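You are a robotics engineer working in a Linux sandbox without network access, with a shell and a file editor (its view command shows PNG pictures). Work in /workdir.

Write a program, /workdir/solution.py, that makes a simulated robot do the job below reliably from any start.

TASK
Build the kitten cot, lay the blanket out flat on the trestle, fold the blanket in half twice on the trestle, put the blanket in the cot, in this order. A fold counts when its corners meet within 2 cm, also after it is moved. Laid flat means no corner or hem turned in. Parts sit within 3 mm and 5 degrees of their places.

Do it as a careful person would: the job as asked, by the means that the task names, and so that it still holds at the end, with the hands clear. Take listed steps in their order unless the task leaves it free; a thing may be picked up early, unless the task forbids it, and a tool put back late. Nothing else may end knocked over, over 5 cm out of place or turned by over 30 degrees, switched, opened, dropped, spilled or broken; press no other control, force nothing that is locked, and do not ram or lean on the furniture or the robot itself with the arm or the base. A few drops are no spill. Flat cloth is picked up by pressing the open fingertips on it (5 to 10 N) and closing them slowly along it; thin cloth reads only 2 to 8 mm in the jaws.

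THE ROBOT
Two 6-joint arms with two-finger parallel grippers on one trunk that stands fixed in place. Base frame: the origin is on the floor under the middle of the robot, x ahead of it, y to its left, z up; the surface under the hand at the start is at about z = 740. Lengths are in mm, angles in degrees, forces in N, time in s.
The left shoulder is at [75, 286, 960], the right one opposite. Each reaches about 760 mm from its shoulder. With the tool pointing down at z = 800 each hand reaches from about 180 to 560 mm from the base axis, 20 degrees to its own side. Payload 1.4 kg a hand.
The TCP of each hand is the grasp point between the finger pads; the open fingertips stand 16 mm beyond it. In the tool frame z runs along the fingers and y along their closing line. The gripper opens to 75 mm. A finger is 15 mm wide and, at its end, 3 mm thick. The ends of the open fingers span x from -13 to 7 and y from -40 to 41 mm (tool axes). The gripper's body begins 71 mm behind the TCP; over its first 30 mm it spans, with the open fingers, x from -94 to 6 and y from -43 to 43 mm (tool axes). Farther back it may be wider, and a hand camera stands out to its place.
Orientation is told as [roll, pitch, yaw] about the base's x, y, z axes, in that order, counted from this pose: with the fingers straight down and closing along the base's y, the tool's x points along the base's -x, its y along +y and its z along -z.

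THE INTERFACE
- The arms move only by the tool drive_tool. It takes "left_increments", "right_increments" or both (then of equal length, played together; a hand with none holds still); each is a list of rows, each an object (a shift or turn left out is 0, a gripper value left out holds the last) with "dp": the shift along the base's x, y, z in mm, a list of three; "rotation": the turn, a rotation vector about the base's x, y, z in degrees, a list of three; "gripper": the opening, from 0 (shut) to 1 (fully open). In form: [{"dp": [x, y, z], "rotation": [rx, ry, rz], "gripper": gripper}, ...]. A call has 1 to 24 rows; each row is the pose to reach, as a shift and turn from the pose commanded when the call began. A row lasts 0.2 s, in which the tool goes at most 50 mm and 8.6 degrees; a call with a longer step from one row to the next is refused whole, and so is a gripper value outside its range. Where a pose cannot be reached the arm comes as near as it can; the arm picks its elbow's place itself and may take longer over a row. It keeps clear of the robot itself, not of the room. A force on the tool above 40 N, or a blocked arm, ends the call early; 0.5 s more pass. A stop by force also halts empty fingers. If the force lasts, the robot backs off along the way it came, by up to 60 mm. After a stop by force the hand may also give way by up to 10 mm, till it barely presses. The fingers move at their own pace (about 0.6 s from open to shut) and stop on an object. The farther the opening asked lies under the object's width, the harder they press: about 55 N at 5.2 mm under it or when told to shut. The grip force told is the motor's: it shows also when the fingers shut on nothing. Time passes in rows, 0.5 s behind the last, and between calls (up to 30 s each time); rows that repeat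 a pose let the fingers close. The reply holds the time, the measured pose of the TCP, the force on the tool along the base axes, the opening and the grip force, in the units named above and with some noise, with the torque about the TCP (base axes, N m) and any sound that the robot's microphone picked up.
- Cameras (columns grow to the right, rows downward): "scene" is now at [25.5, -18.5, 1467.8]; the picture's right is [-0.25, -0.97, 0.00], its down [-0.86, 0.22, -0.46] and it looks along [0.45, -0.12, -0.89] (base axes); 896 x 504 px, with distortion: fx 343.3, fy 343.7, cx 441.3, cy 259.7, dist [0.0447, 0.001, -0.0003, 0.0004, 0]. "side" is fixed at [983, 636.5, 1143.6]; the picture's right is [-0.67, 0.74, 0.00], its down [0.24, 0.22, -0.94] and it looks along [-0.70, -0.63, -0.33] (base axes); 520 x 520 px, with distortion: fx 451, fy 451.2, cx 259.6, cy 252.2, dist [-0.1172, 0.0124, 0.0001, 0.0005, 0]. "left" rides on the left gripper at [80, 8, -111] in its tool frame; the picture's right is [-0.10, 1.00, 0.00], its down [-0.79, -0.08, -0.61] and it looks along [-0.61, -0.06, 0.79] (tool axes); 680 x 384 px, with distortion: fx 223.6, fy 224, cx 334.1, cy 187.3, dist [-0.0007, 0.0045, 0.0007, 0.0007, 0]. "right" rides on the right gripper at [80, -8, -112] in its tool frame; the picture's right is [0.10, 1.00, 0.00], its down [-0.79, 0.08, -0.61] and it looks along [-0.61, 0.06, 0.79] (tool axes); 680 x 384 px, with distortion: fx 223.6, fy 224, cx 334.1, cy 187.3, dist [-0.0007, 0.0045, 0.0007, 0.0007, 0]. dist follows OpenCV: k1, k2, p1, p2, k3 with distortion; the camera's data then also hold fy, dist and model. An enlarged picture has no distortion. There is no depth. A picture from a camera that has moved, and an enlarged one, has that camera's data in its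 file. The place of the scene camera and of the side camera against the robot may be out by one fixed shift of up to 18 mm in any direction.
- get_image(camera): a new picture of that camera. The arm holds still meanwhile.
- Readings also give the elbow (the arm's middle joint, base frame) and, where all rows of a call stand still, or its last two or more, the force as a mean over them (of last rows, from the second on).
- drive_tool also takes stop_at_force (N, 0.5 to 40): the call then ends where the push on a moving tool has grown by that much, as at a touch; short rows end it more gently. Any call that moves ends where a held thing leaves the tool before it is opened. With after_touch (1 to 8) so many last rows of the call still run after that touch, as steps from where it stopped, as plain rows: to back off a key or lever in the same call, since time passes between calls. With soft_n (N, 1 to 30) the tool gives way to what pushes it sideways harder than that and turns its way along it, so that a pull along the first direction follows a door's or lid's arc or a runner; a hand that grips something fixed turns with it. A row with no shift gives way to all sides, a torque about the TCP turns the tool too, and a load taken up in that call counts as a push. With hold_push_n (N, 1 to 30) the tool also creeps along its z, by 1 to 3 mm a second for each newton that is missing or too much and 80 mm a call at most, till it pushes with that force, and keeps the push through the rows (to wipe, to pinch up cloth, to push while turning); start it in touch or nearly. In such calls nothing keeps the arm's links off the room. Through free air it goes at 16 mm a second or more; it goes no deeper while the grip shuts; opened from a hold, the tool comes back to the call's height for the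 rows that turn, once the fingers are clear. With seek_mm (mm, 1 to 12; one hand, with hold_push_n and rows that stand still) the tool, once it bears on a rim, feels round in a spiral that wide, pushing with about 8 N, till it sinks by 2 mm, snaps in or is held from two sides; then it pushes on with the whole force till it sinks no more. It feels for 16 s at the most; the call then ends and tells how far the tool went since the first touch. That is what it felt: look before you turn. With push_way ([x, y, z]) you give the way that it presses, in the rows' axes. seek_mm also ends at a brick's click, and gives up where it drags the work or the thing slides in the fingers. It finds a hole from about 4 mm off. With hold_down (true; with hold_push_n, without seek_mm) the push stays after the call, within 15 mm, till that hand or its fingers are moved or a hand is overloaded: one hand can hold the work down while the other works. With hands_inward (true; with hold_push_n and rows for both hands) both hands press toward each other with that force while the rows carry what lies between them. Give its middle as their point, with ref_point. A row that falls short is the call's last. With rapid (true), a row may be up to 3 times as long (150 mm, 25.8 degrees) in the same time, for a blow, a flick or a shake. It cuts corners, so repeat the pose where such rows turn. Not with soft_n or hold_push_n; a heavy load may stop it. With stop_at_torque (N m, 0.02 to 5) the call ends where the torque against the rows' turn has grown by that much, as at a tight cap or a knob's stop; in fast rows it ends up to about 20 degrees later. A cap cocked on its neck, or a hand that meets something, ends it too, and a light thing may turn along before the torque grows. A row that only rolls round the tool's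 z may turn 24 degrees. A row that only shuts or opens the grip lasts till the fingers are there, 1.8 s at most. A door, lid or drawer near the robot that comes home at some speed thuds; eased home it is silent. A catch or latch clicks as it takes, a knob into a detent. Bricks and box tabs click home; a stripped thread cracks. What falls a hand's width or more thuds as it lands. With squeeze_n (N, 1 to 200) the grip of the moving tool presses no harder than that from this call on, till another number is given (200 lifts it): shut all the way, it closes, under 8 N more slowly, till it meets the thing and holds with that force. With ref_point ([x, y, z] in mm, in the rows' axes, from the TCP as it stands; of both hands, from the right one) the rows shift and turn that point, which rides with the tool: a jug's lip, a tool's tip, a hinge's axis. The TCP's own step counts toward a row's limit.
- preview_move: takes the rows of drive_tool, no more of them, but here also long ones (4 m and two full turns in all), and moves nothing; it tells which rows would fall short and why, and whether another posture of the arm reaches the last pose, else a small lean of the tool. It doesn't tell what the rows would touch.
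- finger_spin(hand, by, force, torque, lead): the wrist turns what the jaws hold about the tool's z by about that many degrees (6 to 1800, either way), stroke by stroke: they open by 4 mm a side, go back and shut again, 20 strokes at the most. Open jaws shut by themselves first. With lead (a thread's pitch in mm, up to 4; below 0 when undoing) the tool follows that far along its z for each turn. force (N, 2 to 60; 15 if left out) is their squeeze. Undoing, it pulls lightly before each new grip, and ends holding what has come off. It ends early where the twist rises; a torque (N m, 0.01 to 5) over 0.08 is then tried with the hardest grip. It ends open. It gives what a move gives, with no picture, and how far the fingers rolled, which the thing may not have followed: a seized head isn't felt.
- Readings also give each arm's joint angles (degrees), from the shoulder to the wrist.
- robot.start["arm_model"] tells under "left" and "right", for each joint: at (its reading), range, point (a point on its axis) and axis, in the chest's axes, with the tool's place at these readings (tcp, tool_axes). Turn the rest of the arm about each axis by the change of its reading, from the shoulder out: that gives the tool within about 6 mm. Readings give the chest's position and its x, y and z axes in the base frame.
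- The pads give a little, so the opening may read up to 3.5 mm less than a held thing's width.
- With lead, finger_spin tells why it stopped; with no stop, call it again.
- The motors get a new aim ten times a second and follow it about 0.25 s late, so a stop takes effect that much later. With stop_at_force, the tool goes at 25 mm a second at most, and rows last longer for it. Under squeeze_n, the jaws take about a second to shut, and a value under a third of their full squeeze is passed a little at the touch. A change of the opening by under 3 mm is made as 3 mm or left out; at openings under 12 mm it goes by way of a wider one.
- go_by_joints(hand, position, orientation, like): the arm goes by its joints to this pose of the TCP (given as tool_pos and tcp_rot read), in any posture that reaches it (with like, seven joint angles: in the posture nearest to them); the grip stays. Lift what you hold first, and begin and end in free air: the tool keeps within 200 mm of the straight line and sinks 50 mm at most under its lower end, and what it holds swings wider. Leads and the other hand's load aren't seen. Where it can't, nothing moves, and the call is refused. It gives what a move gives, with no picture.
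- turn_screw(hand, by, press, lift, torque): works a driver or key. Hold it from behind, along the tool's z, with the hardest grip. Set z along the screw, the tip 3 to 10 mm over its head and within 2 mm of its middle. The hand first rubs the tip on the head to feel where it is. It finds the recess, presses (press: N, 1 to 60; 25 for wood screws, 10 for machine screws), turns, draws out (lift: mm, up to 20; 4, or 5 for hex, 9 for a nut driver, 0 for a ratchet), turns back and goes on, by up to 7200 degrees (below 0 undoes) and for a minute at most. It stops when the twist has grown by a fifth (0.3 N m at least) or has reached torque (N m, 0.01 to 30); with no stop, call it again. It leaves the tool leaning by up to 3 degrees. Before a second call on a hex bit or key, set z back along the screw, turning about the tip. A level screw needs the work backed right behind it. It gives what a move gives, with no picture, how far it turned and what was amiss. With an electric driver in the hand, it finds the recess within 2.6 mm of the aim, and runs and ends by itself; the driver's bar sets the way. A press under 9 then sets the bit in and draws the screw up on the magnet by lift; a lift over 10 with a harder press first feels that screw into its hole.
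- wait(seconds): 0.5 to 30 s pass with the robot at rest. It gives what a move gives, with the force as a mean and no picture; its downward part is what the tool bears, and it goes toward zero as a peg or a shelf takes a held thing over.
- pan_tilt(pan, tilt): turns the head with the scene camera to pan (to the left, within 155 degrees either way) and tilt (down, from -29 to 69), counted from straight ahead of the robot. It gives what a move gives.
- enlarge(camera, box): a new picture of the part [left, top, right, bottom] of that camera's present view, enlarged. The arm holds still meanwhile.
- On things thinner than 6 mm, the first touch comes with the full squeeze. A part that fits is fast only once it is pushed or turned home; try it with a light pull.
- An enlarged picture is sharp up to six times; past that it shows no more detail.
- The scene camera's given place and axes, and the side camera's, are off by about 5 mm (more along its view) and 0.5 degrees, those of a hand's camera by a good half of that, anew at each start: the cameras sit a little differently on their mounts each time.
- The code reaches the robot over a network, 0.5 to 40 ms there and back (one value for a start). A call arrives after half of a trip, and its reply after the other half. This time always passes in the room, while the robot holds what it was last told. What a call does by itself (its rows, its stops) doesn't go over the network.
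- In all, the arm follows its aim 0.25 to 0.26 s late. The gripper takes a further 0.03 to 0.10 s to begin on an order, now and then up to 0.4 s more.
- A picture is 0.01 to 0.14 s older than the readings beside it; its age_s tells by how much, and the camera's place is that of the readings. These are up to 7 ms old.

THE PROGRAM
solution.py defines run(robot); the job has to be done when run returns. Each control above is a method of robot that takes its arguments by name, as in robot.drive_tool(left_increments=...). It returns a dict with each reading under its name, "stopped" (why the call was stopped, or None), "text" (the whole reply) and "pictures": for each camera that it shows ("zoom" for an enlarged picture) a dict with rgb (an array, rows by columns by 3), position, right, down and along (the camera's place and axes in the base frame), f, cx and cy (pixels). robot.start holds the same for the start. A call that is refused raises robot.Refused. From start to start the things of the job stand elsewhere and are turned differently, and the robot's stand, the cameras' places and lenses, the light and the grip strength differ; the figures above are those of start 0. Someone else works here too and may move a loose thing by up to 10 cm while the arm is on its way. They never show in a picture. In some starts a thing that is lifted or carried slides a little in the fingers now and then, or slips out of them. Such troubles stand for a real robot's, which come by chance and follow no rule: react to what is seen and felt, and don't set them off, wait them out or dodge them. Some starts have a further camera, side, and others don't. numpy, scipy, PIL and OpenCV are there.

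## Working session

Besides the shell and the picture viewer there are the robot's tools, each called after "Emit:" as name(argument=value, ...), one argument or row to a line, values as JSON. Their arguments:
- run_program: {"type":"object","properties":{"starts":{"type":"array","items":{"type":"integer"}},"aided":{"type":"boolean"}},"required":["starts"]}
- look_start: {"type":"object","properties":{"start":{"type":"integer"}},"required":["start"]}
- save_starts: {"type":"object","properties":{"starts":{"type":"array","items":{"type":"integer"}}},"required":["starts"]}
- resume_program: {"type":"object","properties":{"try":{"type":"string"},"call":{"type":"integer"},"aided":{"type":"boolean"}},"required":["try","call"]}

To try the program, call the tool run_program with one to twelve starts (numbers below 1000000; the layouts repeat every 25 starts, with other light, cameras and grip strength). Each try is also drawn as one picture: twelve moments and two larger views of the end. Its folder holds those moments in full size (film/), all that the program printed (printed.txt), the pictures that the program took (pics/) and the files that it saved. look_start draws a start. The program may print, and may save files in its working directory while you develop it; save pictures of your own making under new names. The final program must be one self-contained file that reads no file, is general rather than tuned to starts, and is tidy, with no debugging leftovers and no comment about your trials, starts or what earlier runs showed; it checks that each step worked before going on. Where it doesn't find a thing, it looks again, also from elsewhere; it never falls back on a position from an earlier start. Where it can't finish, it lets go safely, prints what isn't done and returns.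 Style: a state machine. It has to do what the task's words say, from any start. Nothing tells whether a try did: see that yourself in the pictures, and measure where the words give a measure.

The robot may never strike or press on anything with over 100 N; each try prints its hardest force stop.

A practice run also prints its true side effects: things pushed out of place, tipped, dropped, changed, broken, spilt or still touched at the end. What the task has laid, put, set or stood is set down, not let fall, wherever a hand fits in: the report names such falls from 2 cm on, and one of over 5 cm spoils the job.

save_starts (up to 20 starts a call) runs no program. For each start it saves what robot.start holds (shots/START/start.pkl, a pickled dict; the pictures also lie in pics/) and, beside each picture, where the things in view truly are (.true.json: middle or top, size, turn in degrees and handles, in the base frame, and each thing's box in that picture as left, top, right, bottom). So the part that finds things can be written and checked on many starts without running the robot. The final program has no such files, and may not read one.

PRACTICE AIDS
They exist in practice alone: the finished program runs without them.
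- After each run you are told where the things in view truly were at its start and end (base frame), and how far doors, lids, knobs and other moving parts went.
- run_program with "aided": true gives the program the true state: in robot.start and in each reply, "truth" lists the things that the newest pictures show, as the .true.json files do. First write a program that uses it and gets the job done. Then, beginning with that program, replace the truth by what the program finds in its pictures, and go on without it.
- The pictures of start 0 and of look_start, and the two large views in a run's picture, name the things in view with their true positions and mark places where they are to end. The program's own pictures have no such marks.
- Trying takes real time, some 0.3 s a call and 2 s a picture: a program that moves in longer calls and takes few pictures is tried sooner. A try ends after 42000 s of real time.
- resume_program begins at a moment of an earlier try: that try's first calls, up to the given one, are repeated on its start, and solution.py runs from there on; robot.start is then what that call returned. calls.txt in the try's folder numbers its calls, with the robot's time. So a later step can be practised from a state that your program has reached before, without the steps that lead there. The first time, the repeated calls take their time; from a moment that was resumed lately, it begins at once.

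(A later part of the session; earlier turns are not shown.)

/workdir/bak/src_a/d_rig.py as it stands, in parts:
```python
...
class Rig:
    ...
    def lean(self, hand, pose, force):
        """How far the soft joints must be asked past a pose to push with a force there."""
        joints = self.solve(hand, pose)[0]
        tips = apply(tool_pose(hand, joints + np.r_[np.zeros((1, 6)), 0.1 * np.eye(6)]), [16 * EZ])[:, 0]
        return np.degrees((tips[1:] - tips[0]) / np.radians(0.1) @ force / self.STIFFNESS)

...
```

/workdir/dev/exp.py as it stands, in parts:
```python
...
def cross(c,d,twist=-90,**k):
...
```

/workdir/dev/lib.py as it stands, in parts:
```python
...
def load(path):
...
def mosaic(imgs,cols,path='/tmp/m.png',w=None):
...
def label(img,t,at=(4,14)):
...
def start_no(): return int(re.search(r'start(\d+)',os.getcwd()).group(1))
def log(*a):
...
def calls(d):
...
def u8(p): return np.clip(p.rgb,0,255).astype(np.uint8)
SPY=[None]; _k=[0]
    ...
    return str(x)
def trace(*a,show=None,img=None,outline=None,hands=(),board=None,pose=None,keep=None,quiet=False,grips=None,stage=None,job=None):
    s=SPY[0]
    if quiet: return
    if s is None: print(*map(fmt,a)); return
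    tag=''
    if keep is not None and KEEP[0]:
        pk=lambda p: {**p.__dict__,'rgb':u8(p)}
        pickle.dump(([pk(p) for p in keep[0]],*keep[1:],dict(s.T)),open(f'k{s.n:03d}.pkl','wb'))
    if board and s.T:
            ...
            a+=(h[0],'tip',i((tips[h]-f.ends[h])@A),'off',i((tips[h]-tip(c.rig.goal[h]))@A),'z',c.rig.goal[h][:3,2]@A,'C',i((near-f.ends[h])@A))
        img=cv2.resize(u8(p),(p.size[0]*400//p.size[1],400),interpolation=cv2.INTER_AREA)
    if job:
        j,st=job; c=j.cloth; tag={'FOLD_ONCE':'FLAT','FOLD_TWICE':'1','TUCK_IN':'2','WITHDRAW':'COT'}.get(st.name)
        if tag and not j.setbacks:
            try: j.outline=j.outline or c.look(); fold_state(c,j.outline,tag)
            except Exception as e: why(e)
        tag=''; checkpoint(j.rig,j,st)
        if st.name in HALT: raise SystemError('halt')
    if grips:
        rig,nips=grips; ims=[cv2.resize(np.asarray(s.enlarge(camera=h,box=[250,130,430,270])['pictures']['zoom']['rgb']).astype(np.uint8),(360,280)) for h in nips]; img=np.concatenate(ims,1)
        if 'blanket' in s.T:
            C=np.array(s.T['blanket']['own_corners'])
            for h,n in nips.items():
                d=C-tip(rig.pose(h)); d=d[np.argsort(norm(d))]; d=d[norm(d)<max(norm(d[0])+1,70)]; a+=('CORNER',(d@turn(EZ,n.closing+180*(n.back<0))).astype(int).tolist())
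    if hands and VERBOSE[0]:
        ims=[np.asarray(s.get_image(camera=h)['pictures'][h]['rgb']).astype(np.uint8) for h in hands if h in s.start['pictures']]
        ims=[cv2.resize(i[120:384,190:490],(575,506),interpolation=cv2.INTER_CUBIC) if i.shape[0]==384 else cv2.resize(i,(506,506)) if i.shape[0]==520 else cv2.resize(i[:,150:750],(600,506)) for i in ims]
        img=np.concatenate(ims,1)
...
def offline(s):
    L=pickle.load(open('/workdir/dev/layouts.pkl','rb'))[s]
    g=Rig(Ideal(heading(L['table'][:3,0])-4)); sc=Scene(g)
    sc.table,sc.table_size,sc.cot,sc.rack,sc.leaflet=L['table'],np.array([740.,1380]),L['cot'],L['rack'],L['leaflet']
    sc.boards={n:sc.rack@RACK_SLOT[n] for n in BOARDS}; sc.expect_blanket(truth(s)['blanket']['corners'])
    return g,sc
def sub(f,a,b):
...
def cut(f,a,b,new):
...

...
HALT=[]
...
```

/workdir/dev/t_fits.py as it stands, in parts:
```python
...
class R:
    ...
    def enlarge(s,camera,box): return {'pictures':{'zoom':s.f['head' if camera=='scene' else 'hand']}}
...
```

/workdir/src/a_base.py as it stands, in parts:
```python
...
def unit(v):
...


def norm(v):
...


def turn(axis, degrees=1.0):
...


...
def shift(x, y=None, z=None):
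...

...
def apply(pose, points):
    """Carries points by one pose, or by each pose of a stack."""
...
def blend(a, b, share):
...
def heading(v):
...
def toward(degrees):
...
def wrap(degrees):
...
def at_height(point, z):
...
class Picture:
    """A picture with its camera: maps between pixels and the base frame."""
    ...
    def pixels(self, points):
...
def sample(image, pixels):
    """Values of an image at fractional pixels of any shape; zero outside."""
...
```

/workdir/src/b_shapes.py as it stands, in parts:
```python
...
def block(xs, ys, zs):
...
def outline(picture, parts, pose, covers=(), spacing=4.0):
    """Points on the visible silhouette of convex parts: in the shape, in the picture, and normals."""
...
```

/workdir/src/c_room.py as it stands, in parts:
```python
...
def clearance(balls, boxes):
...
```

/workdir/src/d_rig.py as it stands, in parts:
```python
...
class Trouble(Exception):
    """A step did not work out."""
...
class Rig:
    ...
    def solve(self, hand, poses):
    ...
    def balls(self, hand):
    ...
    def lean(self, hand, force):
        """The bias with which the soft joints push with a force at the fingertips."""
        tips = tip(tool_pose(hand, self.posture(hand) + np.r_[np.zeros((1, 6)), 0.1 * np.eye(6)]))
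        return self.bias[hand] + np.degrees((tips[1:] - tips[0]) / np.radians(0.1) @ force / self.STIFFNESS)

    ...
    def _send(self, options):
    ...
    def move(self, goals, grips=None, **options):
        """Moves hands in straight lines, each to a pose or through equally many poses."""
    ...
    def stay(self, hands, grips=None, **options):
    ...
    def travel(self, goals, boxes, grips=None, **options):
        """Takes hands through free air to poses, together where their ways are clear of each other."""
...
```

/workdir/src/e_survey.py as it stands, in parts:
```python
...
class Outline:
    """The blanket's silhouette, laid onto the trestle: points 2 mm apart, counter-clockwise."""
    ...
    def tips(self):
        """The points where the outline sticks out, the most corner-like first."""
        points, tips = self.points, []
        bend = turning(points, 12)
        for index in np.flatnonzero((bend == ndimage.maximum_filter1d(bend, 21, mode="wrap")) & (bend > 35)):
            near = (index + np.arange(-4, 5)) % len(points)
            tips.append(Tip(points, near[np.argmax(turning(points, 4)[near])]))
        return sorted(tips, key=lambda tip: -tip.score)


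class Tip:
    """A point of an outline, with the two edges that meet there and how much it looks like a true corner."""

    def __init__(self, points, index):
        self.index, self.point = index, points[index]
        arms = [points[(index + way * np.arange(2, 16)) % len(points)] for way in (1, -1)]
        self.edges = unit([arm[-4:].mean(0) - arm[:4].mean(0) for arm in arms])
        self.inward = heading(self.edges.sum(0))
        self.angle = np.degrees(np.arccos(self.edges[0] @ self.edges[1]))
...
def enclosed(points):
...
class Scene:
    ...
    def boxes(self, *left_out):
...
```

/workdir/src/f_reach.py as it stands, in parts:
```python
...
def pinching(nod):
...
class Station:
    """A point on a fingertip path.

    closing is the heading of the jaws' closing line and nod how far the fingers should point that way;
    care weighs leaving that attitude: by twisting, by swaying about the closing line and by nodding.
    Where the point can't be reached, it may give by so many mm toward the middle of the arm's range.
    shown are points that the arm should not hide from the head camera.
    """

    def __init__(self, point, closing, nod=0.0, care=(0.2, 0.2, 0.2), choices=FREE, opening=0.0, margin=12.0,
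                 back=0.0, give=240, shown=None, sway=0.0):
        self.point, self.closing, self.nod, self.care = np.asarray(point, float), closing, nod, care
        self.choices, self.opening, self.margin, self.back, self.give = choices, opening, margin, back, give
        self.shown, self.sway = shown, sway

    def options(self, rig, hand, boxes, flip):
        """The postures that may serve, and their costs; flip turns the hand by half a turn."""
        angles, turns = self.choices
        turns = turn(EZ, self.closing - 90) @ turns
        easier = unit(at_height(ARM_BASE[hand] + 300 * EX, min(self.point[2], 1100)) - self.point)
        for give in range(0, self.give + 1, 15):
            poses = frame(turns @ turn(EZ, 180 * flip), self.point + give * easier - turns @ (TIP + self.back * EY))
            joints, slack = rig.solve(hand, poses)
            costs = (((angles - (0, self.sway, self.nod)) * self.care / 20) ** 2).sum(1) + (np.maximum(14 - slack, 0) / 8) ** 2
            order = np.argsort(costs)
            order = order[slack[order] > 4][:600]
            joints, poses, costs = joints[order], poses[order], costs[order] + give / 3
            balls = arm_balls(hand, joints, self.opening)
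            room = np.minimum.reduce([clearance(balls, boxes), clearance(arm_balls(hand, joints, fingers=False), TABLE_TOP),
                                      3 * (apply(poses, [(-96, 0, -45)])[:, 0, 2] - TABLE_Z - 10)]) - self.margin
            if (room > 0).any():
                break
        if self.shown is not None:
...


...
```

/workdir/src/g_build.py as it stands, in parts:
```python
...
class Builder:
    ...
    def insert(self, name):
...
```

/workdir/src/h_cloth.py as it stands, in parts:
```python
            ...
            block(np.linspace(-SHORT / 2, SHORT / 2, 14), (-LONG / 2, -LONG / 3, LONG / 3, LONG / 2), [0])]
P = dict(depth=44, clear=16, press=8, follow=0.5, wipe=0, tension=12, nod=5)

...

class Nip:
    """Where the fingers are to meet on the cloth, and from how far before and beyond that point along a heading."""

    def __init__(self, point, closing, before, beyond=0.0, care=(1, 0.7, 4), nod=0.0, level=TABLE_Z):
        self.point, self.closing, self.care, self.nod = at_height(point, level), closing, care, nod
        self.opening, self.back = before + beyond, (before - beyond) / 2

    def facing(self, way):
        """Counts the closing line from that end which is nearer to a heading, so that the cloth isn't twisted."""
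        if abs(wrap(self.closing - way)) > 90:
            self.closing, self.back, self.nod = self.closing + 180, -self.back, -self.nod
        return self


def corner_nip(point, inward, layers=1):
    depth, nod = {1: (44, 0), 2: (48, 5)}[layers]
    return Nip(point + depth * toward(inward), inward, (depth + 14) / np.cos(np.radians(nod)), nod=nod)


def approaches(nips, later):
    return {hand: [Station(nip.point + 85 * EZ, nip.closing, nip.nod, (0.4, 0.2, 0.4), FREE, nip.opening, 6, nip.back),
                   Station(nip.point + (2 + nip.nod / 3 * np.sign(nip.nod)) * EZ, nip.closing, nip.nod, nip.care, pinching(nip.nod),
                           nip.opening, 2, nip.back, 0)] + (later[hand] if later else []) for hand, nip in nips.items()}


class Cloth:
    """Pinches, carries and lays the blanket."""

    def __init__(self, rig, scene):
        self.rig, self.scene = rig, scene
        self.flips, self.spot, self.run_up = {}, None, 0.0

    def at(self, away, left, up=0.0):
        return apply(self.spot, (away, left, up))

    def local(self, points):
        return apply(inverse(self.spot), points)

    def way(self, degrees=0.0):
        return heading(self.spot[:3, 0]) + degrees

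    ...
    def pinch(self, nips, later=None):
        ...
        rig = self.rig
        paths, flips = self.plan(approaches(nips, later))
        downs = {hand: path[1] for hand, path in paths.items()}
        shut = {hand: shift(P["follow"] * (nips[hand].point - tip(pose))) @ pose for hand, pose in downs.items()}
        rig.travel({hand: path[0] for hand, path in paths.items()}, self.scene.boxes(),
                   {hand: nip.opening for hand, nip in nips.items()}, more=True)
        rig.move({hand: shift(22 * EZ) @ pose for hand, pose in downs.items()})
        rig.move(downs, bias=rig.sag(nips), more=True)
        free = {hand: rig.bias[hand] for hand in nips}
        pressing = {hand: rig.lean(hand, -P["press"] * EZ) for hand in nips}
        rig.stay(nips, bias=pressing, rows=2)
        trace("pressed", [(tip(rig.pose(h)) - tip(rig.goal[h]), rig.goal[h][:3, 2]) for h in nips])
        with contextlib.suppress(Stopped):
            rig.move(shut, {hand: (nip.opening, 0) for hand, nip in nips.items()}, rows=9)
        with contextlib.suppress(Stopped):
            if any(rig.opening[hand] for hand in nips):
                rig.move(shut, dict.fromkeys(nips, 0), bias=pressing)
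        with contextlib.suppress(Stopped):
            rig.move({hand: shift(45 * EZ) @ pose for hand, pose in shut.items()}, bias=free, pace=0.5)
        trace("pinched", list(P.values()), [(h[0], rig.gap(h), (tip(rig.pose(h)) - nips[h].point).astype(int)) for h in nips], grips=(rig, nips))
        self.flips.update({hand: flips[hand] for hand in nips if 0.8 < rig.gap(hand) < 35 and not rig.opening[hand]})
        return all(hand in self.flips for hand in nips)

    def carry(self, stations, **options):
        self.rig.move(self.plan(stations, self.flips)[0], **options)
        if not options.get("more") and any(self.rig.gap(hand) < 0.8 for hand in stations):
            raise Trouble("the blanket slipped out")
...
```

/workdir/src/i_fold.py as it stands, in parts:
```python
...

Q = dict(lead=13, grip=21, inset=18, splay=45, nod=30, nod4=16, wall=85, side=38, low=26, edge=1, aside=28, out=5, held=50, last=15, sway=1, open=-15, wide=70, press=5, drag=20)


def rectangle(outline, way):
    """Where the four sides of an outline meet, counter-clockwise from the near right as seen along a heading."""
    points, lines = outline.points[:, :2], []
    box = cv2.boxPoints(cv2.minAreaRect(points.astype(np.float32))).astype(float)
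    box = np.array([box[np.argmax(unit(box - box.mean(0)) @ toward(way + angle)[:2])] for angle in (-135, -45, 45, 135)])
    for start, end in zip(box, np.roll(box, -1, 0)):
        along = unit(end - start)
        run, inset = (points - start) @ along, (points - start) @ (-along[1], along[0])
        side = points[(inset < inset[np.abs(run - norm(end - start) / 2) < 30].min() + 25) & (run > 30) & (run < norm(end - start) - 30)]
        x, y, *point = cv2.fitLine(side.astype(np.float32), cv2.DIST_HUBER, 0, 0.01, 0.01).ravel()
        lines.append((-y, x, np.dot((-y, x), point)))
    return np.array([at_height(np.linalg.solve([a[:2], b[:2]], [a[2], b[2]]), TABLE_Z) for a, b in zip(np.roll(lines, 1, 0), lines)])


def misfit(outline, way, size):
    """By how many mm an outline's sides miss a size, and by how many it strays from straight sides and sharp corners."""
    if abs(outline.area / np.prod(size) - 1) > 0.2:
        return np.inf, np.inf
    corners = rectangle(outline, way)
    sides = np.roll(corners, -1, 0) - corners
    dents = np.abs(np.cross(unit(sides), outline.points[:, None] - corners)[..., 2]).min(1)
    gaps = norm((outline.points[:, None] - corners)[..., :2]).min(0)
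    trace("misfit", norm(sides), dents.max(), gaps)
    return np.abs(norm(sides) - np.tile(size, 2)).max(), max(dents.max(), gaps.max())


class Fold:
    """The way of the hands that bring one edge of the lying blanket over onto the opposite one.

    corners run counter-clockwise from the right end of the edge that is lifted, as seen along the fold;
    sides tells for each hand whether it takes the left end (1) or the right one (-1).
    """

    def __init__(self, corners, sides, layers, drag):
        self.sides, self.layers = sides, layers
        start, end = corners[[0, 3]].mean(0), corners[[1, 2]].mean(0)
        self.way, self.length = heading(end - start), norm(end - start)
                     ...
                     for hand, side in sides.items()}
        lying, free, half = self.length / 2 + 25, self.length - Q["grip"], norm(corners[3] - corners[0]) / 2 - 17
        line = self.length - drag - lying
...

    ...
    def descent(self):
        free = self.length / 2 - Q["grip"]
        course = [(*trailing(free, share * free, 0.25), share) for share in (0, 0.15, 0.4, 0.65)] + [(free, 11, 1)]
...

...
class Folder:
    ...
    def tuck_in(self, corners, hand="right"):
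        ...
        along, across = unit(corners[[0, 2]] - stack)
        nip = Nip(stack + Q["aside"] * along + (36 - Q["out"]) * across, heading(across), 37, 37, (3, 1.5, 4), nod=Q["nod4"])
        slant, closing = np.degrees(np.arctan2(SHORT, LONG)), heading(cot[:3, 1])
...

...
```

View /tmp/m.png

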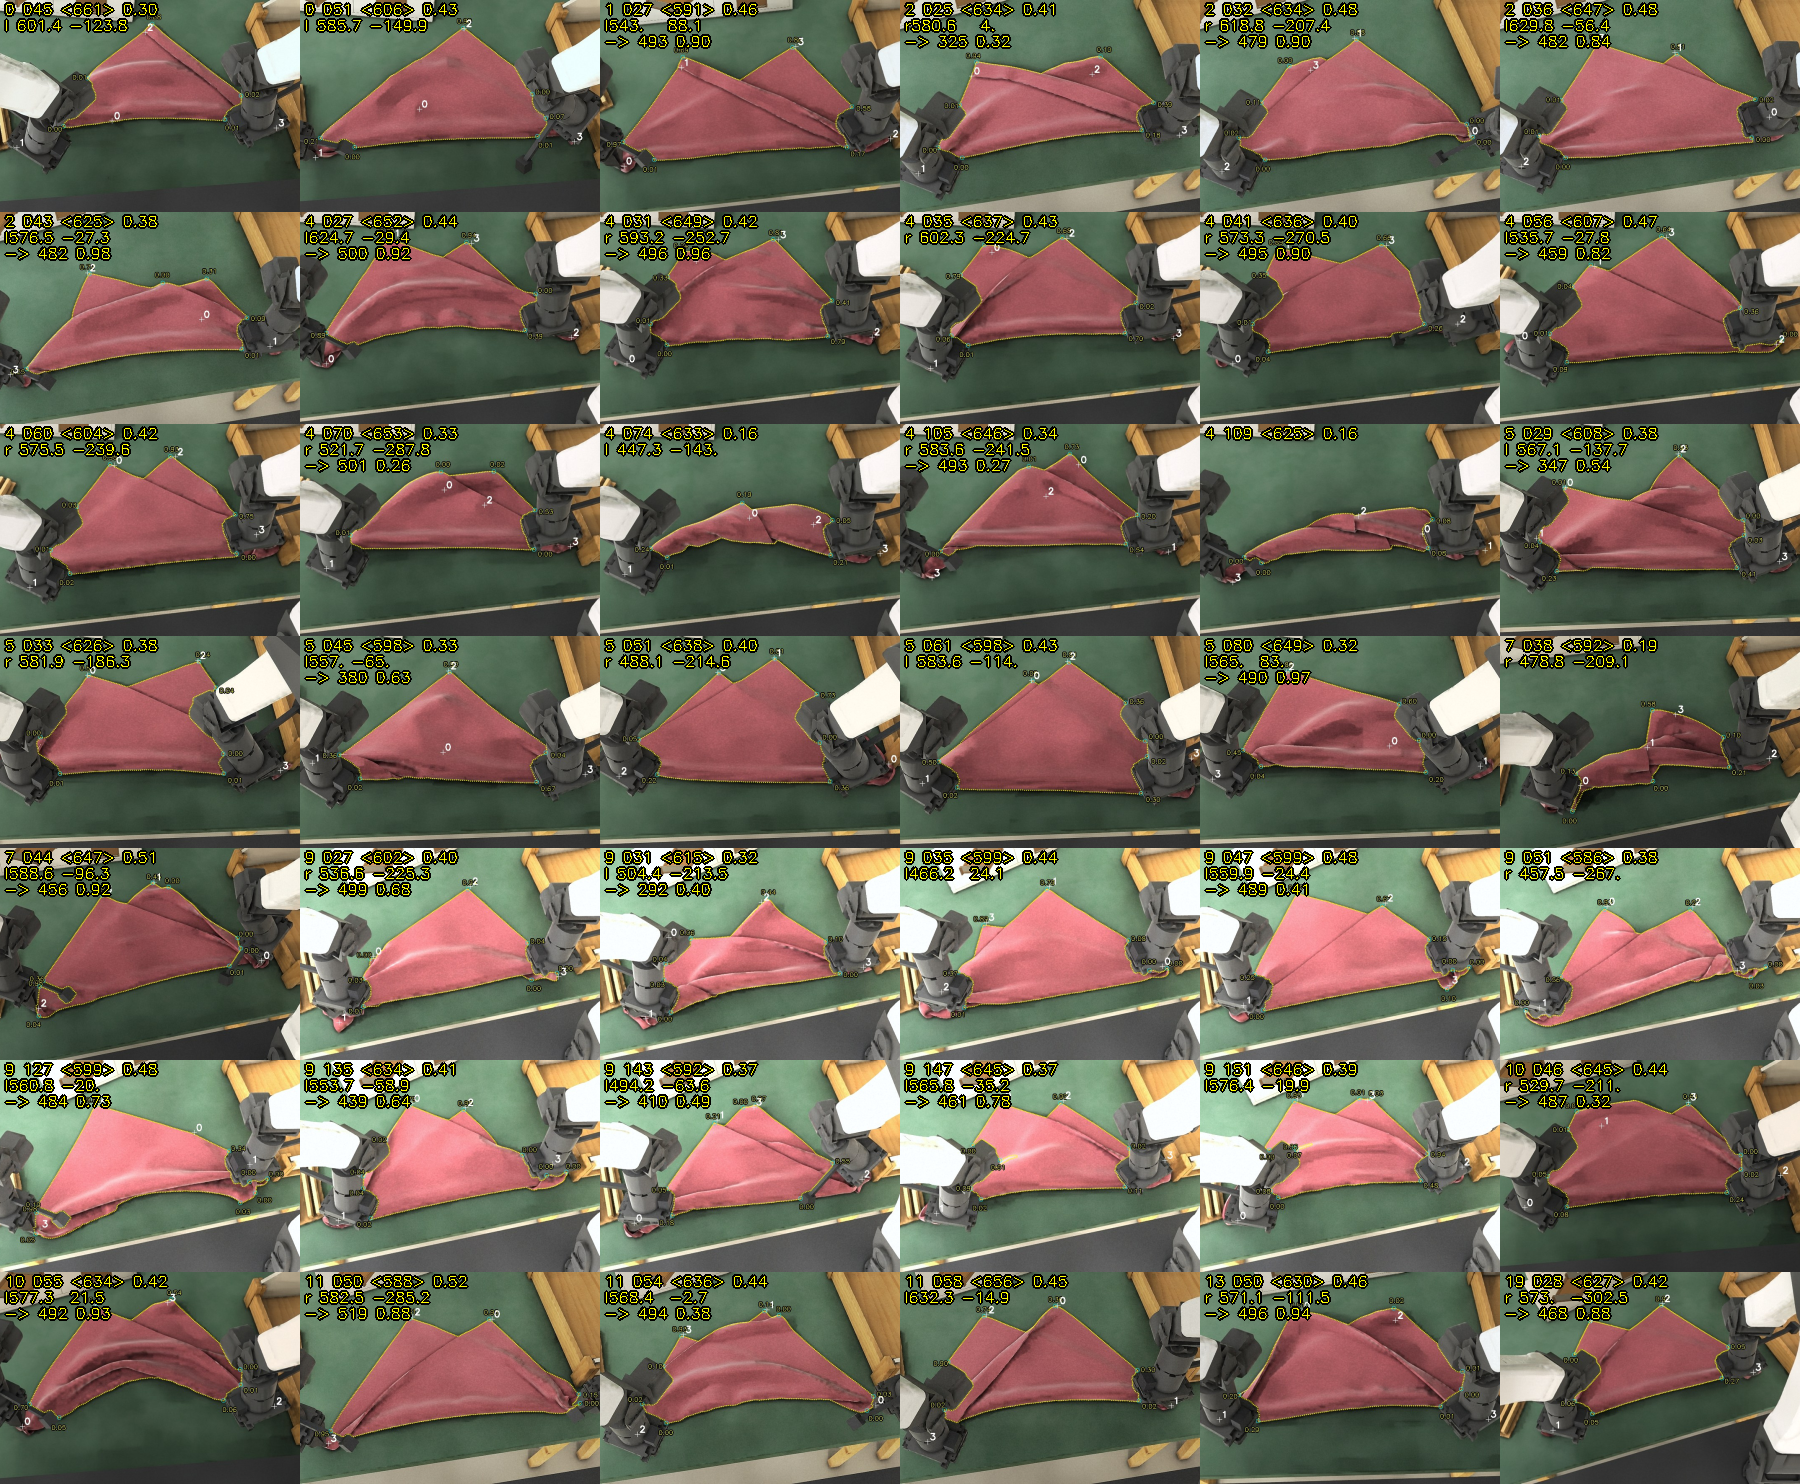

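```bash
cd /workdir; ls runs/055_start4/pics | wc -l; ls runs/055_start4/pics | tail -4; sed -n '/^class Picture/,/^def fill/p' src/a_base.py | head -70; grep -n "^def " src/a_base.py src/b_shapes.py; df -h /workdir | tail -1
```

```text
350
759_zoom.json
759_zoom.png
768_zoom.json
768_zoom.png
class Picture:
    """A picture with its camera: maps between pixels and the base frame."""

    def __init__(self, data, gains=(1.0, 1.0, 1.0), correction=np.eye(4)):
        self.rgb = np.asarray(data["rgb"], np.float32) * np.float32(gains)
        axes = Rotation.from_matrix(np.array([data["right"], data["down"], data["along"]]).T)
        self.pose = correction @ frame(axes.as_matrix(), data["position"])
        self.focal = np.array([data["f"], data.get("fy", data["f"])], float)
        self.middle = np.array([data["cx"], data["cy"]], float)
        self.lens = np.array(data.get("dist", np.zeros(5)), float)
        self.size = np.array(self.rgb.shape[1::-1])
        self.hidden = np.zeros(self.rgb.shape[:2], bool)

    @property
    def eye(self):
        return self.pose[:3, 3]

    def _distort(self, p):
        k1, k2, p1, p2, k3 = self.lens
        x, y = p[..., 0], p[..., 1]
        r2 = x * x + y * y
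        gain = 1 + r2 * (k1 + r2 * (k2 + r2 * k3))
        return np.stack([x * gain + 2 * p1 * x * y + p2 * (r2 + 2 * x * x),
                         y * gain + 2 * p2 * x * y + p1 * (r2 + 2 * y * y)], -1)

    def pixels(self, points):
        local = (np.asarray(points, float) - self.eye) @ self.pose[:3, :3]
        flat = local[..., :2] / np.maximum(local[..., 2], 0.2 * norm(local[..., :2]) + 1e-6)[..., None]
        return (self._distort(flat) if self.lens.any() else flat) * self.focal + self.middle

    def rays(self, pixels):
        seen = flat = (np.asarray(pixels, float) - self.middle) / self.focal
        for _ in range(8 if self.lens.any() else 0):
            flat = flat + 0.9 * (seen - self._distort(flat))
        return unit(np.concatenate([flat, np.ones(flat.shape[:-1] + (1,))], -1) @ self.pose[:3, :3].T)

    def on_level(self, pixels, z):
        rays = self.rays(pixels)
        return self.eye + rays * ((z - self.eye[2]) / np.minimum(rays[..., 2], -1e-3))[..., None]

    def shows(self, pixels, margin=0):
        return np.all((pixels >= margin) & (pixels <= self.size - 1 - margin), -1)


def sample(image, pixels):
    """Values of an image at fractional pixels of any shape; zero outside."""
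    flat = np.asarray(pixels, np.float32).reshape(-1, 2)
    count = len(flat)
    flat = np.concatenate([flat, np.zeros((1024 - count % 1024, 2), np.float32)]).reshape(-1, 1024, 2)
    values = cv2.remap(image, flat, None, cv2.INTER_LINEAR)
    return values.reshape((-1,) + image.shape[2:])[:count].reshape(np.shape(pixels)[:-1] + image.shape[2:])
src/a_base.py:21:def unit(v):
src/a_base.py:26:def norm(v):
src/a_base.py:30:def turn(axis, degrees=1.0):
src/a_base.py:34:def turn_vector(rotation):
src/a_base.py:38:def frame(rotation=np.eye(3), origin=(0, 0, 0)):
src/a_base.py:44:def shift(x, y=None, z=None):
src/a_base.py:48:def inverse(pose):
src/a_base.py:52:def apply(pose, points):
src/a_base.py:58:def blend(a, b, share):
src/a_base.py:63:def apart(a, b):
src/a_base.py:68:def heading(v):
src/a_base.py:72:def toward(degrees):
src/a_base.py:76:def wrap(degrees):
src/a_base.py:80:def at_height(point, z):
src/a_base.py:100:def about(axis, angles):
src/a_base.py:110:def arm_points(hand, joints):
src/a_base.py:122:def tool_pose(hand, joints):
src/a_base.py:126:def tip(poses):
src/a_base.py:130:def solve_arm(hand, poses):
src/a_base.py:198:def sample(image, pixels):
src/b_shapes.py:5:def block(xs, ys, zs):
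src/b_shapes.py:9:def plate(outline, thickness=9.0):
src/b_shapes.py:13:def mirrored(outline):
src/b_shapes.py:40:def gripper_shape(hand, gap):
src/b_shapes.py:55:def tints(rgb, blur=0.8):
src/b_shapes.py:61:def wooden(picture):
src/b_shapes.py:66:def colourless(picture):
src/b_shapes.py:71:def dark_grey(picture):
src/b_shapes.py:77:def looks(picture):
src/b_shapes.py:83:def hull_of(picture, points):
src/b_shapes.py:89:def within(hull, pixels, margin=0.0):
src/b_shapes.py:95:def outline(picture, parts, pose, covers=(), spacing=4.0):
src/b_shapes.py:114:def contrast(image, pixels, normals, width=1.5):
src/b_shapes.py:124:def best_offset(image, pixels, normals, reach):
src/b_shapes.py:134:def nearest_edges(image, pixels, normals, reach):
src/b_shapes.py:144:def fit_shape(views, pose, reaches, loose, covers=(), swelling=0.01):
src/b_shapes.py:190:def fill(picture, solids, scale=1.0):
src/b_shapes.py:198:def search_shape(picture, parts, evidence, places, yaws):
/dev/vda        252G  7.9G   74G  10% /
```

```bash
cd /workdir; python3 - <<'E'
import sys; sys.path.insert(0,'/workdir/dev')
from lib import *
sub('e','''        return sorted(tips, key=lambda tip: -tip.score)
''','''        return sorted(tips, key=lambda tip: -tip.score)

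    def hem(self, corner, goal):
        """For what share of 30 cm a hem can be followed from a corner toward a point, on the trestle or on other layers."""
        along, runs = unit(at_height(goal - corner, 0)), np.arange(30, 330, 5)
        red = np.log(cv2.GaussianBlur(self.picture.rgb[..., 0], (0, 0), 1.2) + 5)
        strip = sample(red, self.picture.pixels(corner + runs[:, None, None] * along + np.arange(-122, 123)[:, None] * np.cross(EZ, along)))
        steps = ndimage.maximum_filter1d(np.clip(np.abs(strip[:, 4:] - strip[:, :-4]) / 0.03 - 1, 0, 1), 7, 1)
        slants, bows = block(np.arange(-80, 81, 2), np.arange(-80, 81, 8), [0]).T[:2, :, None]
        return steps[np.arange(len(runs)), (120 + runs / 330 * (slants + bows * (1 - runs / 330))).astype(int)].mean(1).max()
''')
E
cat > dev/diag2.py <<'E'
import sys; sys.path.insert(0,'/workdir/dev')
from lib import *
ims=[]
for d in sorted(glob.glob(f'runs/{sys.argv[1]}_start*'),key=lambda d:int(d.split('start')[1])):
    span=0; g,j,_=pickle.load(open(max(glob.glob(d+'/cp*.pkl'),key=os.path.getmtime),'rb'))
    ns=[c[0] for c in calls(d) if c[1] in('enlarge','get_image')]; fs=sorted((f for f in glob.glob(d+'/pics/*.png') if '/000_' not in f),key=lambda f:int(os.path.basename(f).split('_')[0])); F=dict(zip(ns,fs))
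    for l in open(d+'/log.txt'):
        m=re.search(r'\] taut \S+ (\S+)',l)
        if m: span=int(float(m[1]))
        if '] laid [' in l: H=dict(zip(HANDS,np.array(re.findall(r'-?\d+',l.split('laid')[1])[:6],float).reshape(2,3)))
        if 'STATE' in l: span=0
        m=re.search(r'^\[(\d+) .*\] blanket (\S+) .* (\S+) (d\d+_blanket.jpg)',l)
        if m and span:
            if int(sys.argv[2])<span<int(sys.argv[3]) and float(m[3])<0.66:
                p=load(F[int(m[1])]); p.rgb=p.rgb*np.float32(g.gains); p.pose=g.correction@p.pose; o=Outline(p,j.scene.on_table); im=u8(p); C=[]
                for t in o.tips():
                    if (t.point-H['left'])@j.cloth.spot[:3,0]<150: continue
                    for h in HANDS:
                        L=norm(at_height(t.point-H[h],0)); e=o.hem(t.point,H[h]); C.append((4*e+2*min(t.score/0.5,1)-2*min(abs(L+30-LONG)/100,1),t,h,e,L))
                C.sort(key=lambda c:-c[0])
                for k,c in enumerate(C[:2]): cv2.arrowedLine(im,*[tuple(p.pixels(c[1].point+s*unit(H[c[2]]-c[1].point)).astype(int)) for s in (0,90)],[(0,255,255),(0,0,255)][k],4)
                im=im[:,90:-90]; im=cv2.resize(im,(300,300*im.shape[0]//im.shape[1]),interpolation=cv2.INTER_AREA)
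                for k,c in enumerate(C[:2]): label(im,f'{c[0]:.1f} e{c[3]:.2f} s{c[1].score:.1f} {c[4]:.0f}',(4,190+16*k))
                ims.append(label(im,d.split('start')[1]+f' <{span}>'))
            span=0
print(len(ims)); mosaic(ims[:42],6)
E
python3 dev/diag2.py 055 584 700
```

```text
44
```

View /tmp/m.png

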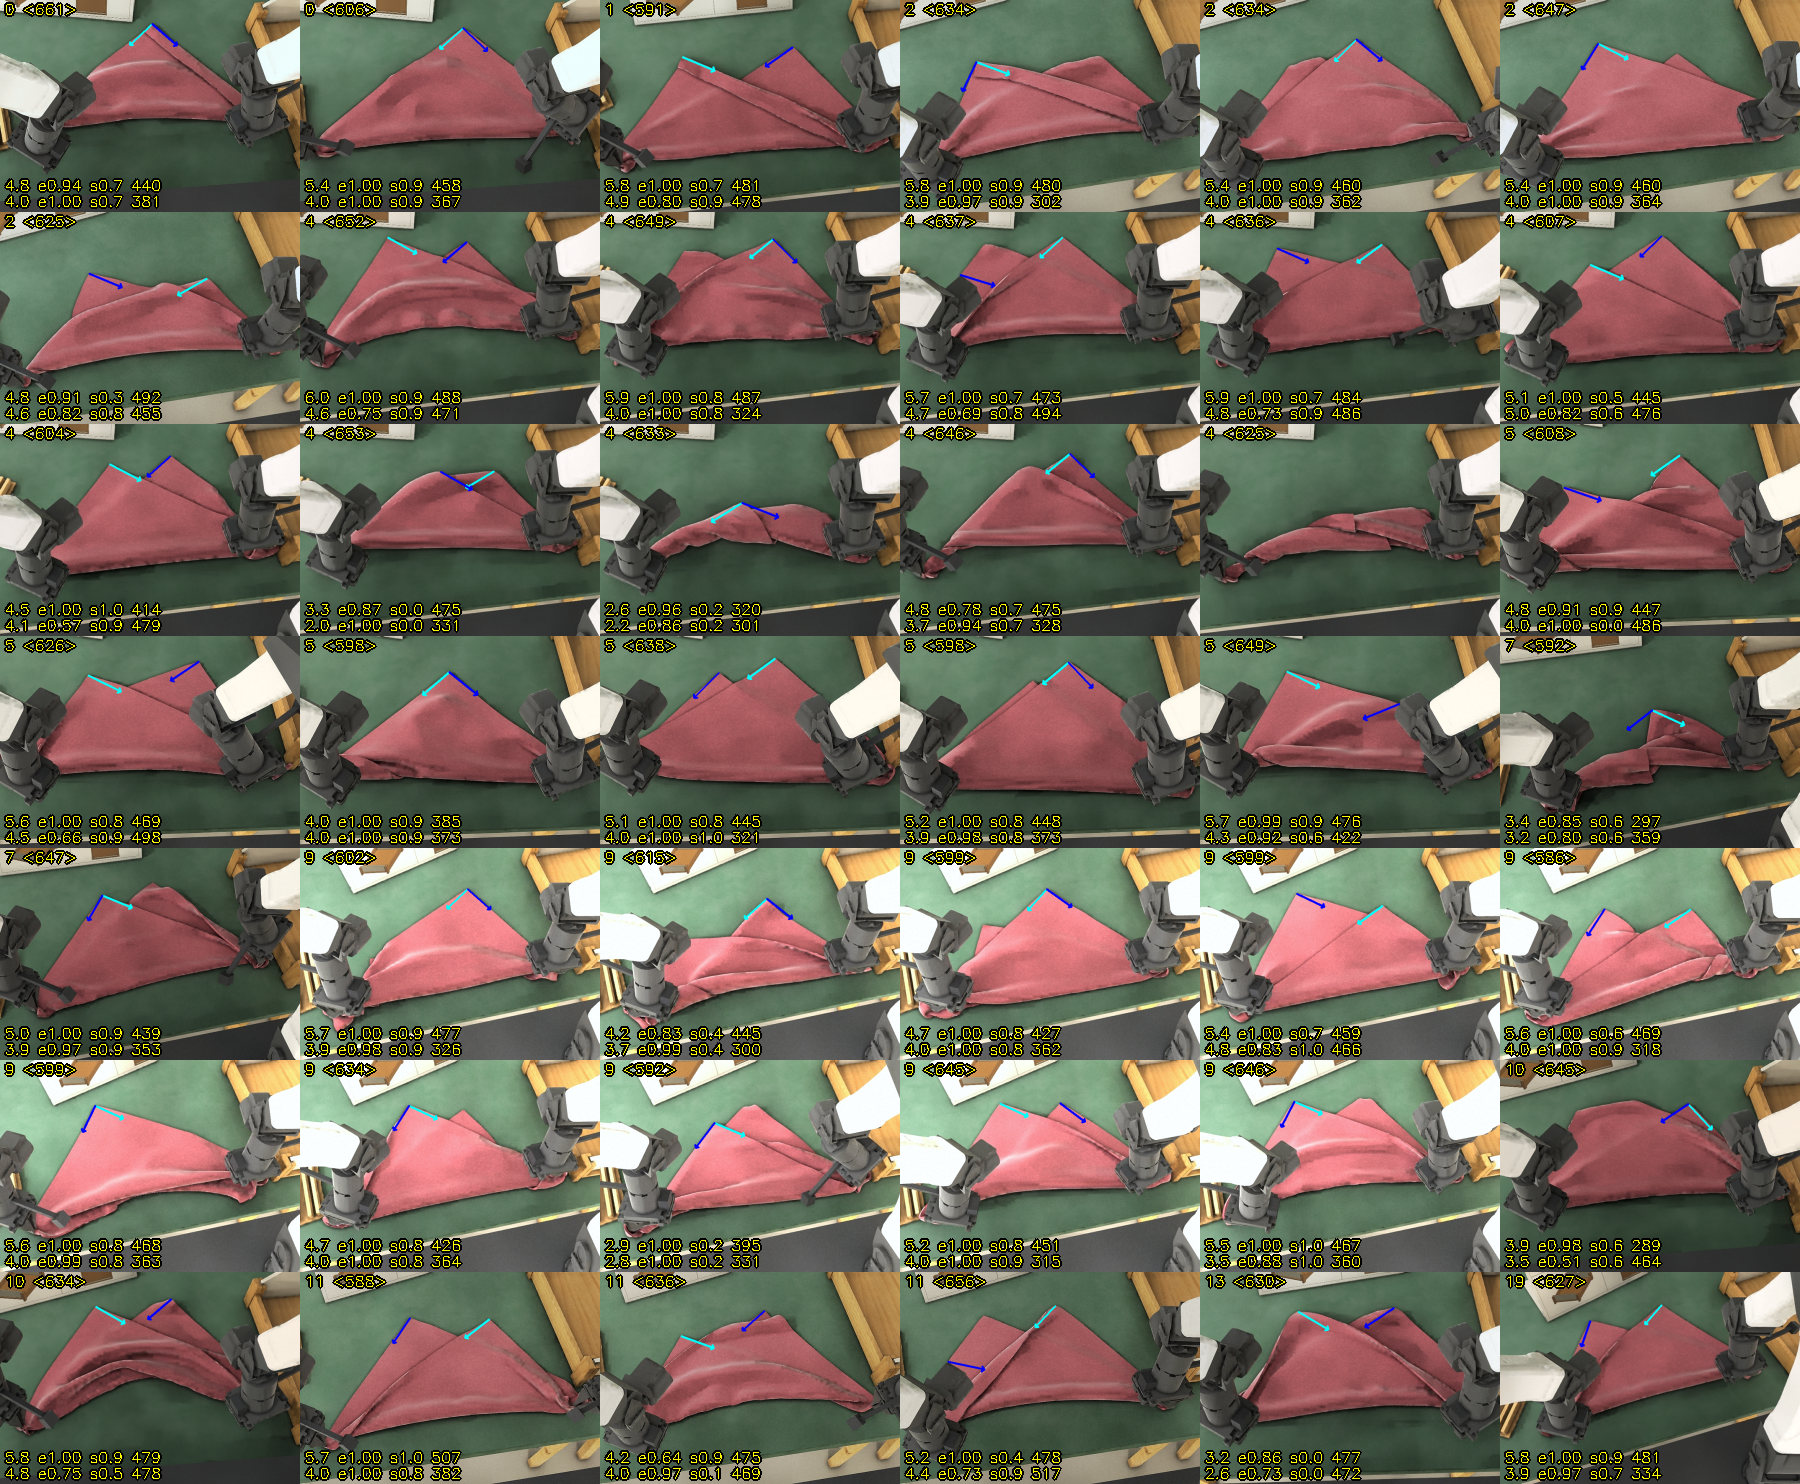

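```bash
cd /workdir; cp -r src bak/src_i; python3 - <<'E'
import sys; sys.path.insert(0,'/workdir/dev')
from lib import *
sub('f','''    shown are points that the arm should not hide from the head camera.
''','''    shown are points that the arm should not hide from the head camera; drop is how far it must be free to sink.
''')
sub('f','shown=None, sway=0.0):','shown=None, sway=0.0, drop=0.0):')
sub('f','self.shown, self.sway = shown, sway','self.shown, self.sway, self.drop = shown, sway, drop')
sub('f','''            if (room > 0).any():
''','''            if self.drop:
                room = np.minimum(room, clearance((balls[0] - self.drop * EZ, balls[1]), boxes))
            if (room > 0).any():
''')
cut('h','class Nip:','class Cloth:','''class Nip:
    """Where the fingers are to meet on the cloth, and from how far before and beyond that point along a heading.

    The finger beyond stands higher by a step, on the layers that the finger before is to scoop off the trestle.
    """

    def __init__(self, point, closing, before, beyond=0.0, care=(1, 0.7, 4), step=0.0, level=TABLE_Z):
        self.point, self.closing, self.care, self.step = at_height(point, level), closing, care, step
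        self.opening, self.back, self.up = before + beyond, (before - beyond) / 2, 2 + 0.8 * step * before / (before + beyond)

    def facing(self, way):
        """Counts the closing line from that end which is nearer to a heading, so that the cloth isn't twisted."""
        if abs(wrap(self.closing - way)) > 90:
            self.closing, self.back, self.step = self.closing + 180, -self.back, -self.step
        return self

    def nod(self, opening):
        return np.degrees(np.arcsin(self.step / max(opening, abs(self.step) + P["floor"])))

    def stations(self):
        """Above the cloth, open on it, and shut."""
        first, last = self.nod(self.opening), self.nod(0)
        return [Station(self.point + 85 * EZ, self.closing, first, (0.4, 0.2, 0.4), FREE, self.opening, 6, self.back, drop=60),
                Station(self.point + self.up * EZ, self.closing, first, self.care, pinching(first), self.opening, 4, self.back, 0),
                Station(self.point + self.up * EZ, self.closing, last, self.care, pinching(last), 20, 2, self.back / 2, 0)]

    def shutting(self, start, end, share):
        """The hand's pose, between the open and the shut one, when the jaws have gone a share of their way."""
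        first, now, last = (self.nod(opening * self.opening) for opening in (1, 1 - share, 0))
        pose = blend(start, end, (now - first) / (last - first) if self.step else 0)
        return shift(tip(start) + share * P["follow"] * (self.point - tip(start)) - tip(pose)) @ pose


def corner_nip(point, inward, layers=1):
    depth, step = {1: (44, 0), 2: (P["depth"], P["step"])}[layers]
    return Nip(point + depth * toward(inward), inward, depth + 14, step=step)


def approaches(nips, later):
    return {hand: nip.stations() + (later[hand] if later else []) for hand, nip in nips.items()}


''')
sub('h','P = dict(depth=44, clear=16, press=8, follow=0.5, wipe=0, tension=12, nod=5)','P = dict(depth=50, step=8, floor=10, press=8, follow=0.5, wipe=0, tension=12)')
cut('h','        downs = {hand: path[1]','        trace("pinched"','''        downs = {hand: path[1] for hand, path in paths.items()}
        rig.travel({hand: path[0] for hand, path in paths.items()}, self.scene.boxes(),
                   {hand: nip.opening for hand, nip in nips.items()}, more=True)
        rig.move({hand: shift(22 * EZ) @ pose for hand, pose in downs.items()})
        rig.move(downs, bias=rig.sag(nips), more=True)
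        free = {hand: rig.bias[hand] for hand in nips}

        def pressing():
            return {hand: free[hand] + rig.lean(hand, -P["press"] * EZ) for hand in nips}

        rig.stay(nips, bias=pressing(), rows=2)
        trace("pressed", [(tip(rig.pose(h)) - tip(rig.goal[h]), rig.goal[h][:3, 2]) for h in nips], peek=(self, nips))
        with contextlib.suppress(Stopped):
            for shares in itertools.pairwise(np.linspace(0, 1, 5)):
                rig.move({hand: nip.shutting(*paths[hand][1:3], shares[1]) for hand, nip in nips.items()},
                         {hand: nip.opening * np.subtract(1, shares) for hand, nip in nips.items()},
                         bias=pressing(), rows=2, more=shares[1] < 1)
                trace("closing", peek=(self, nips), quiet=not PEEK)
        with contextlib.suppress(Stopped):
            if any(rig.opening[hand] for hand in nips):
                rig.stay(nips, dict.fromkeys(nips, 0))
        with contextlib.suppress(Stopped):
            rig.move({hand: shift(45 * EZ) @ rig.goal[hand] for hand in nips}, bias=free, pace=0.5)
''')
sub('d','''        """The bias with which the soft joints push with a force at the fingertips."""''','''        """The added bias with which the soft joints push with a force at the fingertips."""''')
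sub('d','return self.bias[hand] + np.degrees((tips','return np.degrees((tips')
sub('h','''        trace("pinched", list(P.values()), ''','''        trace("pinched", ''')
E
grep -n "lean(" src/*.py dev/*.py; python3 - <<'E'
s=open('/workdir/dev/lib.py').read()
s=s.replace("stage=None,job=None):","stage=None,job=None,peek=None):").replace("    if grips:\n","""    if peek and PEEK:
        c,nips=peek; rig=c.rig
        while rig.queue: rig._send({})
        h=PEEK[0]; n=nips[h]; PEEK[1].append(side_view(n.point+25*EZ,75,50,(450,300))); s.enlarge(camera='scene',box=[300,120,700,400]); C=np.array(s.T['blanket']['own_corners'],float)[c.ids][[1,0,3,2]]; A=turn(EZ,n.closing)
        a=(a[0],rig.gap(h),'tips',((apply(rig.pose(h),TIP+np.outer((-.5,.5),EY)*rig.gap(h))-n.point)@A).round().astype(int).tolist(),'C',((C-n.point)@A).astype(int).tolist())
    if grips:
""").replace("HALT=[]\n","""HALT=[]; PEEK=[]; CAP=[1e9]
def side_view(at,w=170,h=80,size=(640,300)):
    s=SPY[0]; p=Picture(pickle.load(open(f'/workdir/shots/{start_no()}/start.pkl','rb'))['pictures']['side']); u=p.pixels(at); k=np.array([w,h])*p.focal[0]/norm(p.eye-at)
    return cv2.resize(np.asarray(s.enlarge(camera='side',box=[int(v) for v in np.r_[u-k,u+k]])['pictures']['zoom']['rgb']).astype(np.uint8),size,interpolation=cv2.INTER_AREA)
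def sheet(ims,cols=3):
    ims=ims+[ims[0]*0]*(-len(ims)%cols); trace('scoop',img=np.concatenate([np.concatenate(ims[i:i+cols],1) for i in range(0,len(ims),cols)],0))
def pop():
    L=open('/workdir/dev/queue.txt').read().strip().split('\\n'); open('/workdir/dev/queue.txt','w').write('\\n'.join(L[1:])); log('BEGIN',time.ctime(),L[0]); return L[0]
""").replace("if st.name in HALT:","if st.name in HALT or s.t>CAP[0] and st.name in('SPREAD','PASS_BOARD','FETCH_BOARD'):")
open('/workdir/dev/lib.py','w').write(s)
E
python3 --version; python3 -c "
import pickle
for s in (1,2,10,13,19): p=pickle.load(open(f'/workdir/shots/{s}/start.pkl','rb'))['pictures']['side']; print(s,p['position'])"
```

```text
src/d_rig.py:76:    def lean(self, hand, force):
src/g_build.py:249:        rig.move({hand: shift(lift * EZ) @ rig.goal[hand]}, pace=0.25, bias={hand: rig.lean(hand, 2 * EZ)})
src/h_cloth.py:131:            return {hand: free[hand] + rig.lean(hand, -P["press"] * EZ) for hand in nips}
src/i_fold.py:145:        rig.stay([hand], bias={hand: rig.lean(hand, -Q["press"] * EZ)}, rows=2)
dev/exp.py:37:    rig.stay([hand],bias={hand:rig.lean(hand,-press*EZ)},rows=2); rep('pressed')
dev/exp.py:69:    rig.stay([hand],bias={hand:rig.lean(hand,-press*EZ)},rows=2)
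dev/exp.py:136:    if push: rig.stay(HANDS,bias={h:rig.lean(h,-push*EZ) for h in HANDS},rows=2)
Python 3.13.15
1 [ -79.8 -893.8 1200.6]
2 [  339.4 -1421.1  1319.9]
10 [  291.5 -1025.1  1093.4]
13 [  70.5 -862.5 1249.4]
19 [  104.3 -1567.1  1195. ]
```

```bash
cd /workdir; python3 - <<'E'
import sys; sys.path.insert(0,'/workdir/dev')
from lib import *
sub('g','rig.lean(hand, 2 * EZ)','rig.bias[hand] + rig.lean(hand, 2 * EZ)')
sub('i','rig.lean(hand, -Q["press"] * EZ)','free[hand] + rig.lean(hand, -Q["press"] * EZ)')
sub('i','(3, 1.5, 4), nod=Q["nod4"])','(3, 1.5, 4), Q["step"])')
sub('i','lead=13, grip=21, inset=18, splay=45, nod=30, nod4=16,','lead=11, grip=24, inset=16, splay=45, nod=30, step=20,')
sub('i','''        self.sides, self.layers = sides, layers
''','''        self.sides, self.layers, self.grip = sides, layers, Q["grip"] + 3 * layers
''')
sub('i','self.length - Q["grip"],','self.length - self.grip,')
sub('i','self.length / 2 - Q["grip"]','self.length / 2 - self.grip')
cut('i','def rectangle(','class Fold:','''def rectangle(outline, way):
    """Where the four sides of an outline meet, counter-clockwise from the near right as seen along a heading."""
    points = outline.points[:, :2]
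    box = cv2.boxPoints(cv2.minAreaRect(points.astype(np.float32))).astype(float)
    box = np.array([box[np.argmax(unit(box - box.mean(0)) @ toward(way + angle)[:2])] for angle in (-135, -45, 45, 135)])

    def side(start, end, across):
        run, inset = (points - start) @ unit(end - start), (points - start) @ unit(across - start)
        near = points[(inset < 50) & (run > 35) & (run < 120)]
        if len(near) < 10:
            raise Trouble("the blanket doesn't lie as a rectangle")
        x, y, *point = cv2.fitLine(near.astype(np.float32), cv2.DIST_HUBER, 0, 0.01, 0.01).ravel()
        return -y, x, np.dot((-y, x), point)

    lines = np.array([(side(corner, before, after), side(corner, after, before))
                      for before, corner, after in zip(np.roll(box, 1, 0), box, np.roll(box, -1, 0))])
    return np.array([at_height(np.linalg.solve(pair[:, :2], pair[:, 2]), TABLE_Z) for pair in lines])


def misfit(outline, way, size):
    """By how many mm an outline's sides miss a size, and by how many it strays from sharp corners and fair sides."""
    if abs(outline.area / np.prod(size) - 1) < 0.2:
        with contextlib.suppress(Trouble):
            corners = rectangle(outline, way)
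            sides = np.roll(corners, -1, 0) - corners
            dents = np.abs(np.cross(unit(sides), outline.points[:, None] - corners)[..., 2]).min(1)
            gaps = norm((outline.points[:, None] - corners)[..., :2]).min(0)
            trace("misfit", norm(sides), dents.max(), gaps)
            return np.abs(norm(sides) - np.tile(size, 2)).max(), max(dents.max() / 2, gaps.max())
    return np.inf, np.inf


''')
E
cat > /tmp/e.py <<'E'
import sys; sys.path.insert(0,'/workdir/dev')
from lib import *
import lib
for d in sorted(glob.glob('runs/055_start*')):
    last=None
    for f in sorted(glob.glob(d+'/o[0-9]*.pkl')):
        n,pts,T=pickle.load(open(f,'rb'))
        C=np.array(T['own_corners'],float); o=Outline.__new__(Outline); o.points=pts; o.area=enclosed(pts)
        if o.area/LONG/SHORT>0.96 and (last is None or abs(C-last).max()>3):
            last=C; R=rectangle(o,-5); ids=[int(np.argmin(norm(C-r))) for r in R]; D=(C[ids]-R)[:,:2]
            print(d[14:],n,T['lies_open'],norm(D-np.median(D,0)).astype(int),C[ids,2].astype(int)-740,int(R[:,0].min()),end=' '); misfit(o,-5,(392,515))
E
python3 /tmp/e.py
```

```text
0 378 0.96 [20  6 26  6] [12  3  3  3] 193 misfit [388.2 514.  349.4 516.4] 28.33 [10.4  2.8  4.5  6.8]
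0 393 0.93 [18 10  7 10] [ 9  3  3 11] 193 misfit [367.5 518.8 358.1 520.5] 12.53 [5.7 1.  2.2 6.3]
0 408 0.93 [ 7  9  7 18] [13  3  3 10] 193 misfit [367.5 526.7 375.2 520.9] 10.16 [4.6 1.3 4.  9. ]
0 423 0.98 [ 6  5 12  7] [ 7  3  3 10] 193 misfit [386.4 518.3 359.6 517.9] 14.64 [1.2 3.4 1.6 9.1]
0 438 0.93 [17 10 13 10] [15  3  3  3] 202 misfit [369.1 517.6 376.5 517.3] 11.17 [8.5 0.6 1.1 6.8]
0 453 1.0 [10  3  1  2] [6 3 3 9] 193 misfit [382.5 517.7 377.4 519.1] 6.17 [2.3 3.9 4.2 1.9]
1 204 0.97 [7 0 4 5] [3 3 3 3] 203 misfit [388.1 517.6 392.  515.5] 14.69 [10.   3.9  3.9  2.5]
1 219 0.99 [2 1 1 7] [15  3  3  3] 224 misfit [392.5 516.  389.2 514.1] 5.60 [3.8 5.8 1.3 5.7]
10 225 0.99 [ 2  0  5 12] [ 3  4  3 18] 203 misfit [385.8 516.6 394.5 513.3] 7.61 [ 2.6  1.7  3.1 10.7]
10 256 0.99 [ 3  3  3 13] [ 3  3  7 15] 178 misfit [392.3 518.8 392.6 515.7] 9.10 [ 5.4  8.8  2.2 10.5]
10 362 0.99 [ 1  0  5 15] [ 6  3  4 17] 186 misfit [383.5 517.  397.9 519.6] 10.63 [ 3.2  3.3  2.8 11.2]Traceback (most recent call last):
  File "/tmp/e.py", line 10, in <module>
    last=C; R=rectangle(o,-5); ids=[int(np.argmin(norm(C-r))) for r in R]; D=(C[ids]-R)[:,:2]
              ~~~~~~~~~^^^^^^
  File "/workdir/src/i_fold.py", line 22, in rectangle
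    lines = np.array([(side(corner, before, after), side(corner, after, before))
                       ~~~~^^^^^^^^^^^^^^^^^^^^^^^
  File "/workdir/src/i_fold.py", line 18, in side
    raise Trouble("the blanket doesn't lie as a rectangle")
lib.Trouble: the blanket doesn't lie as a rectangle
```

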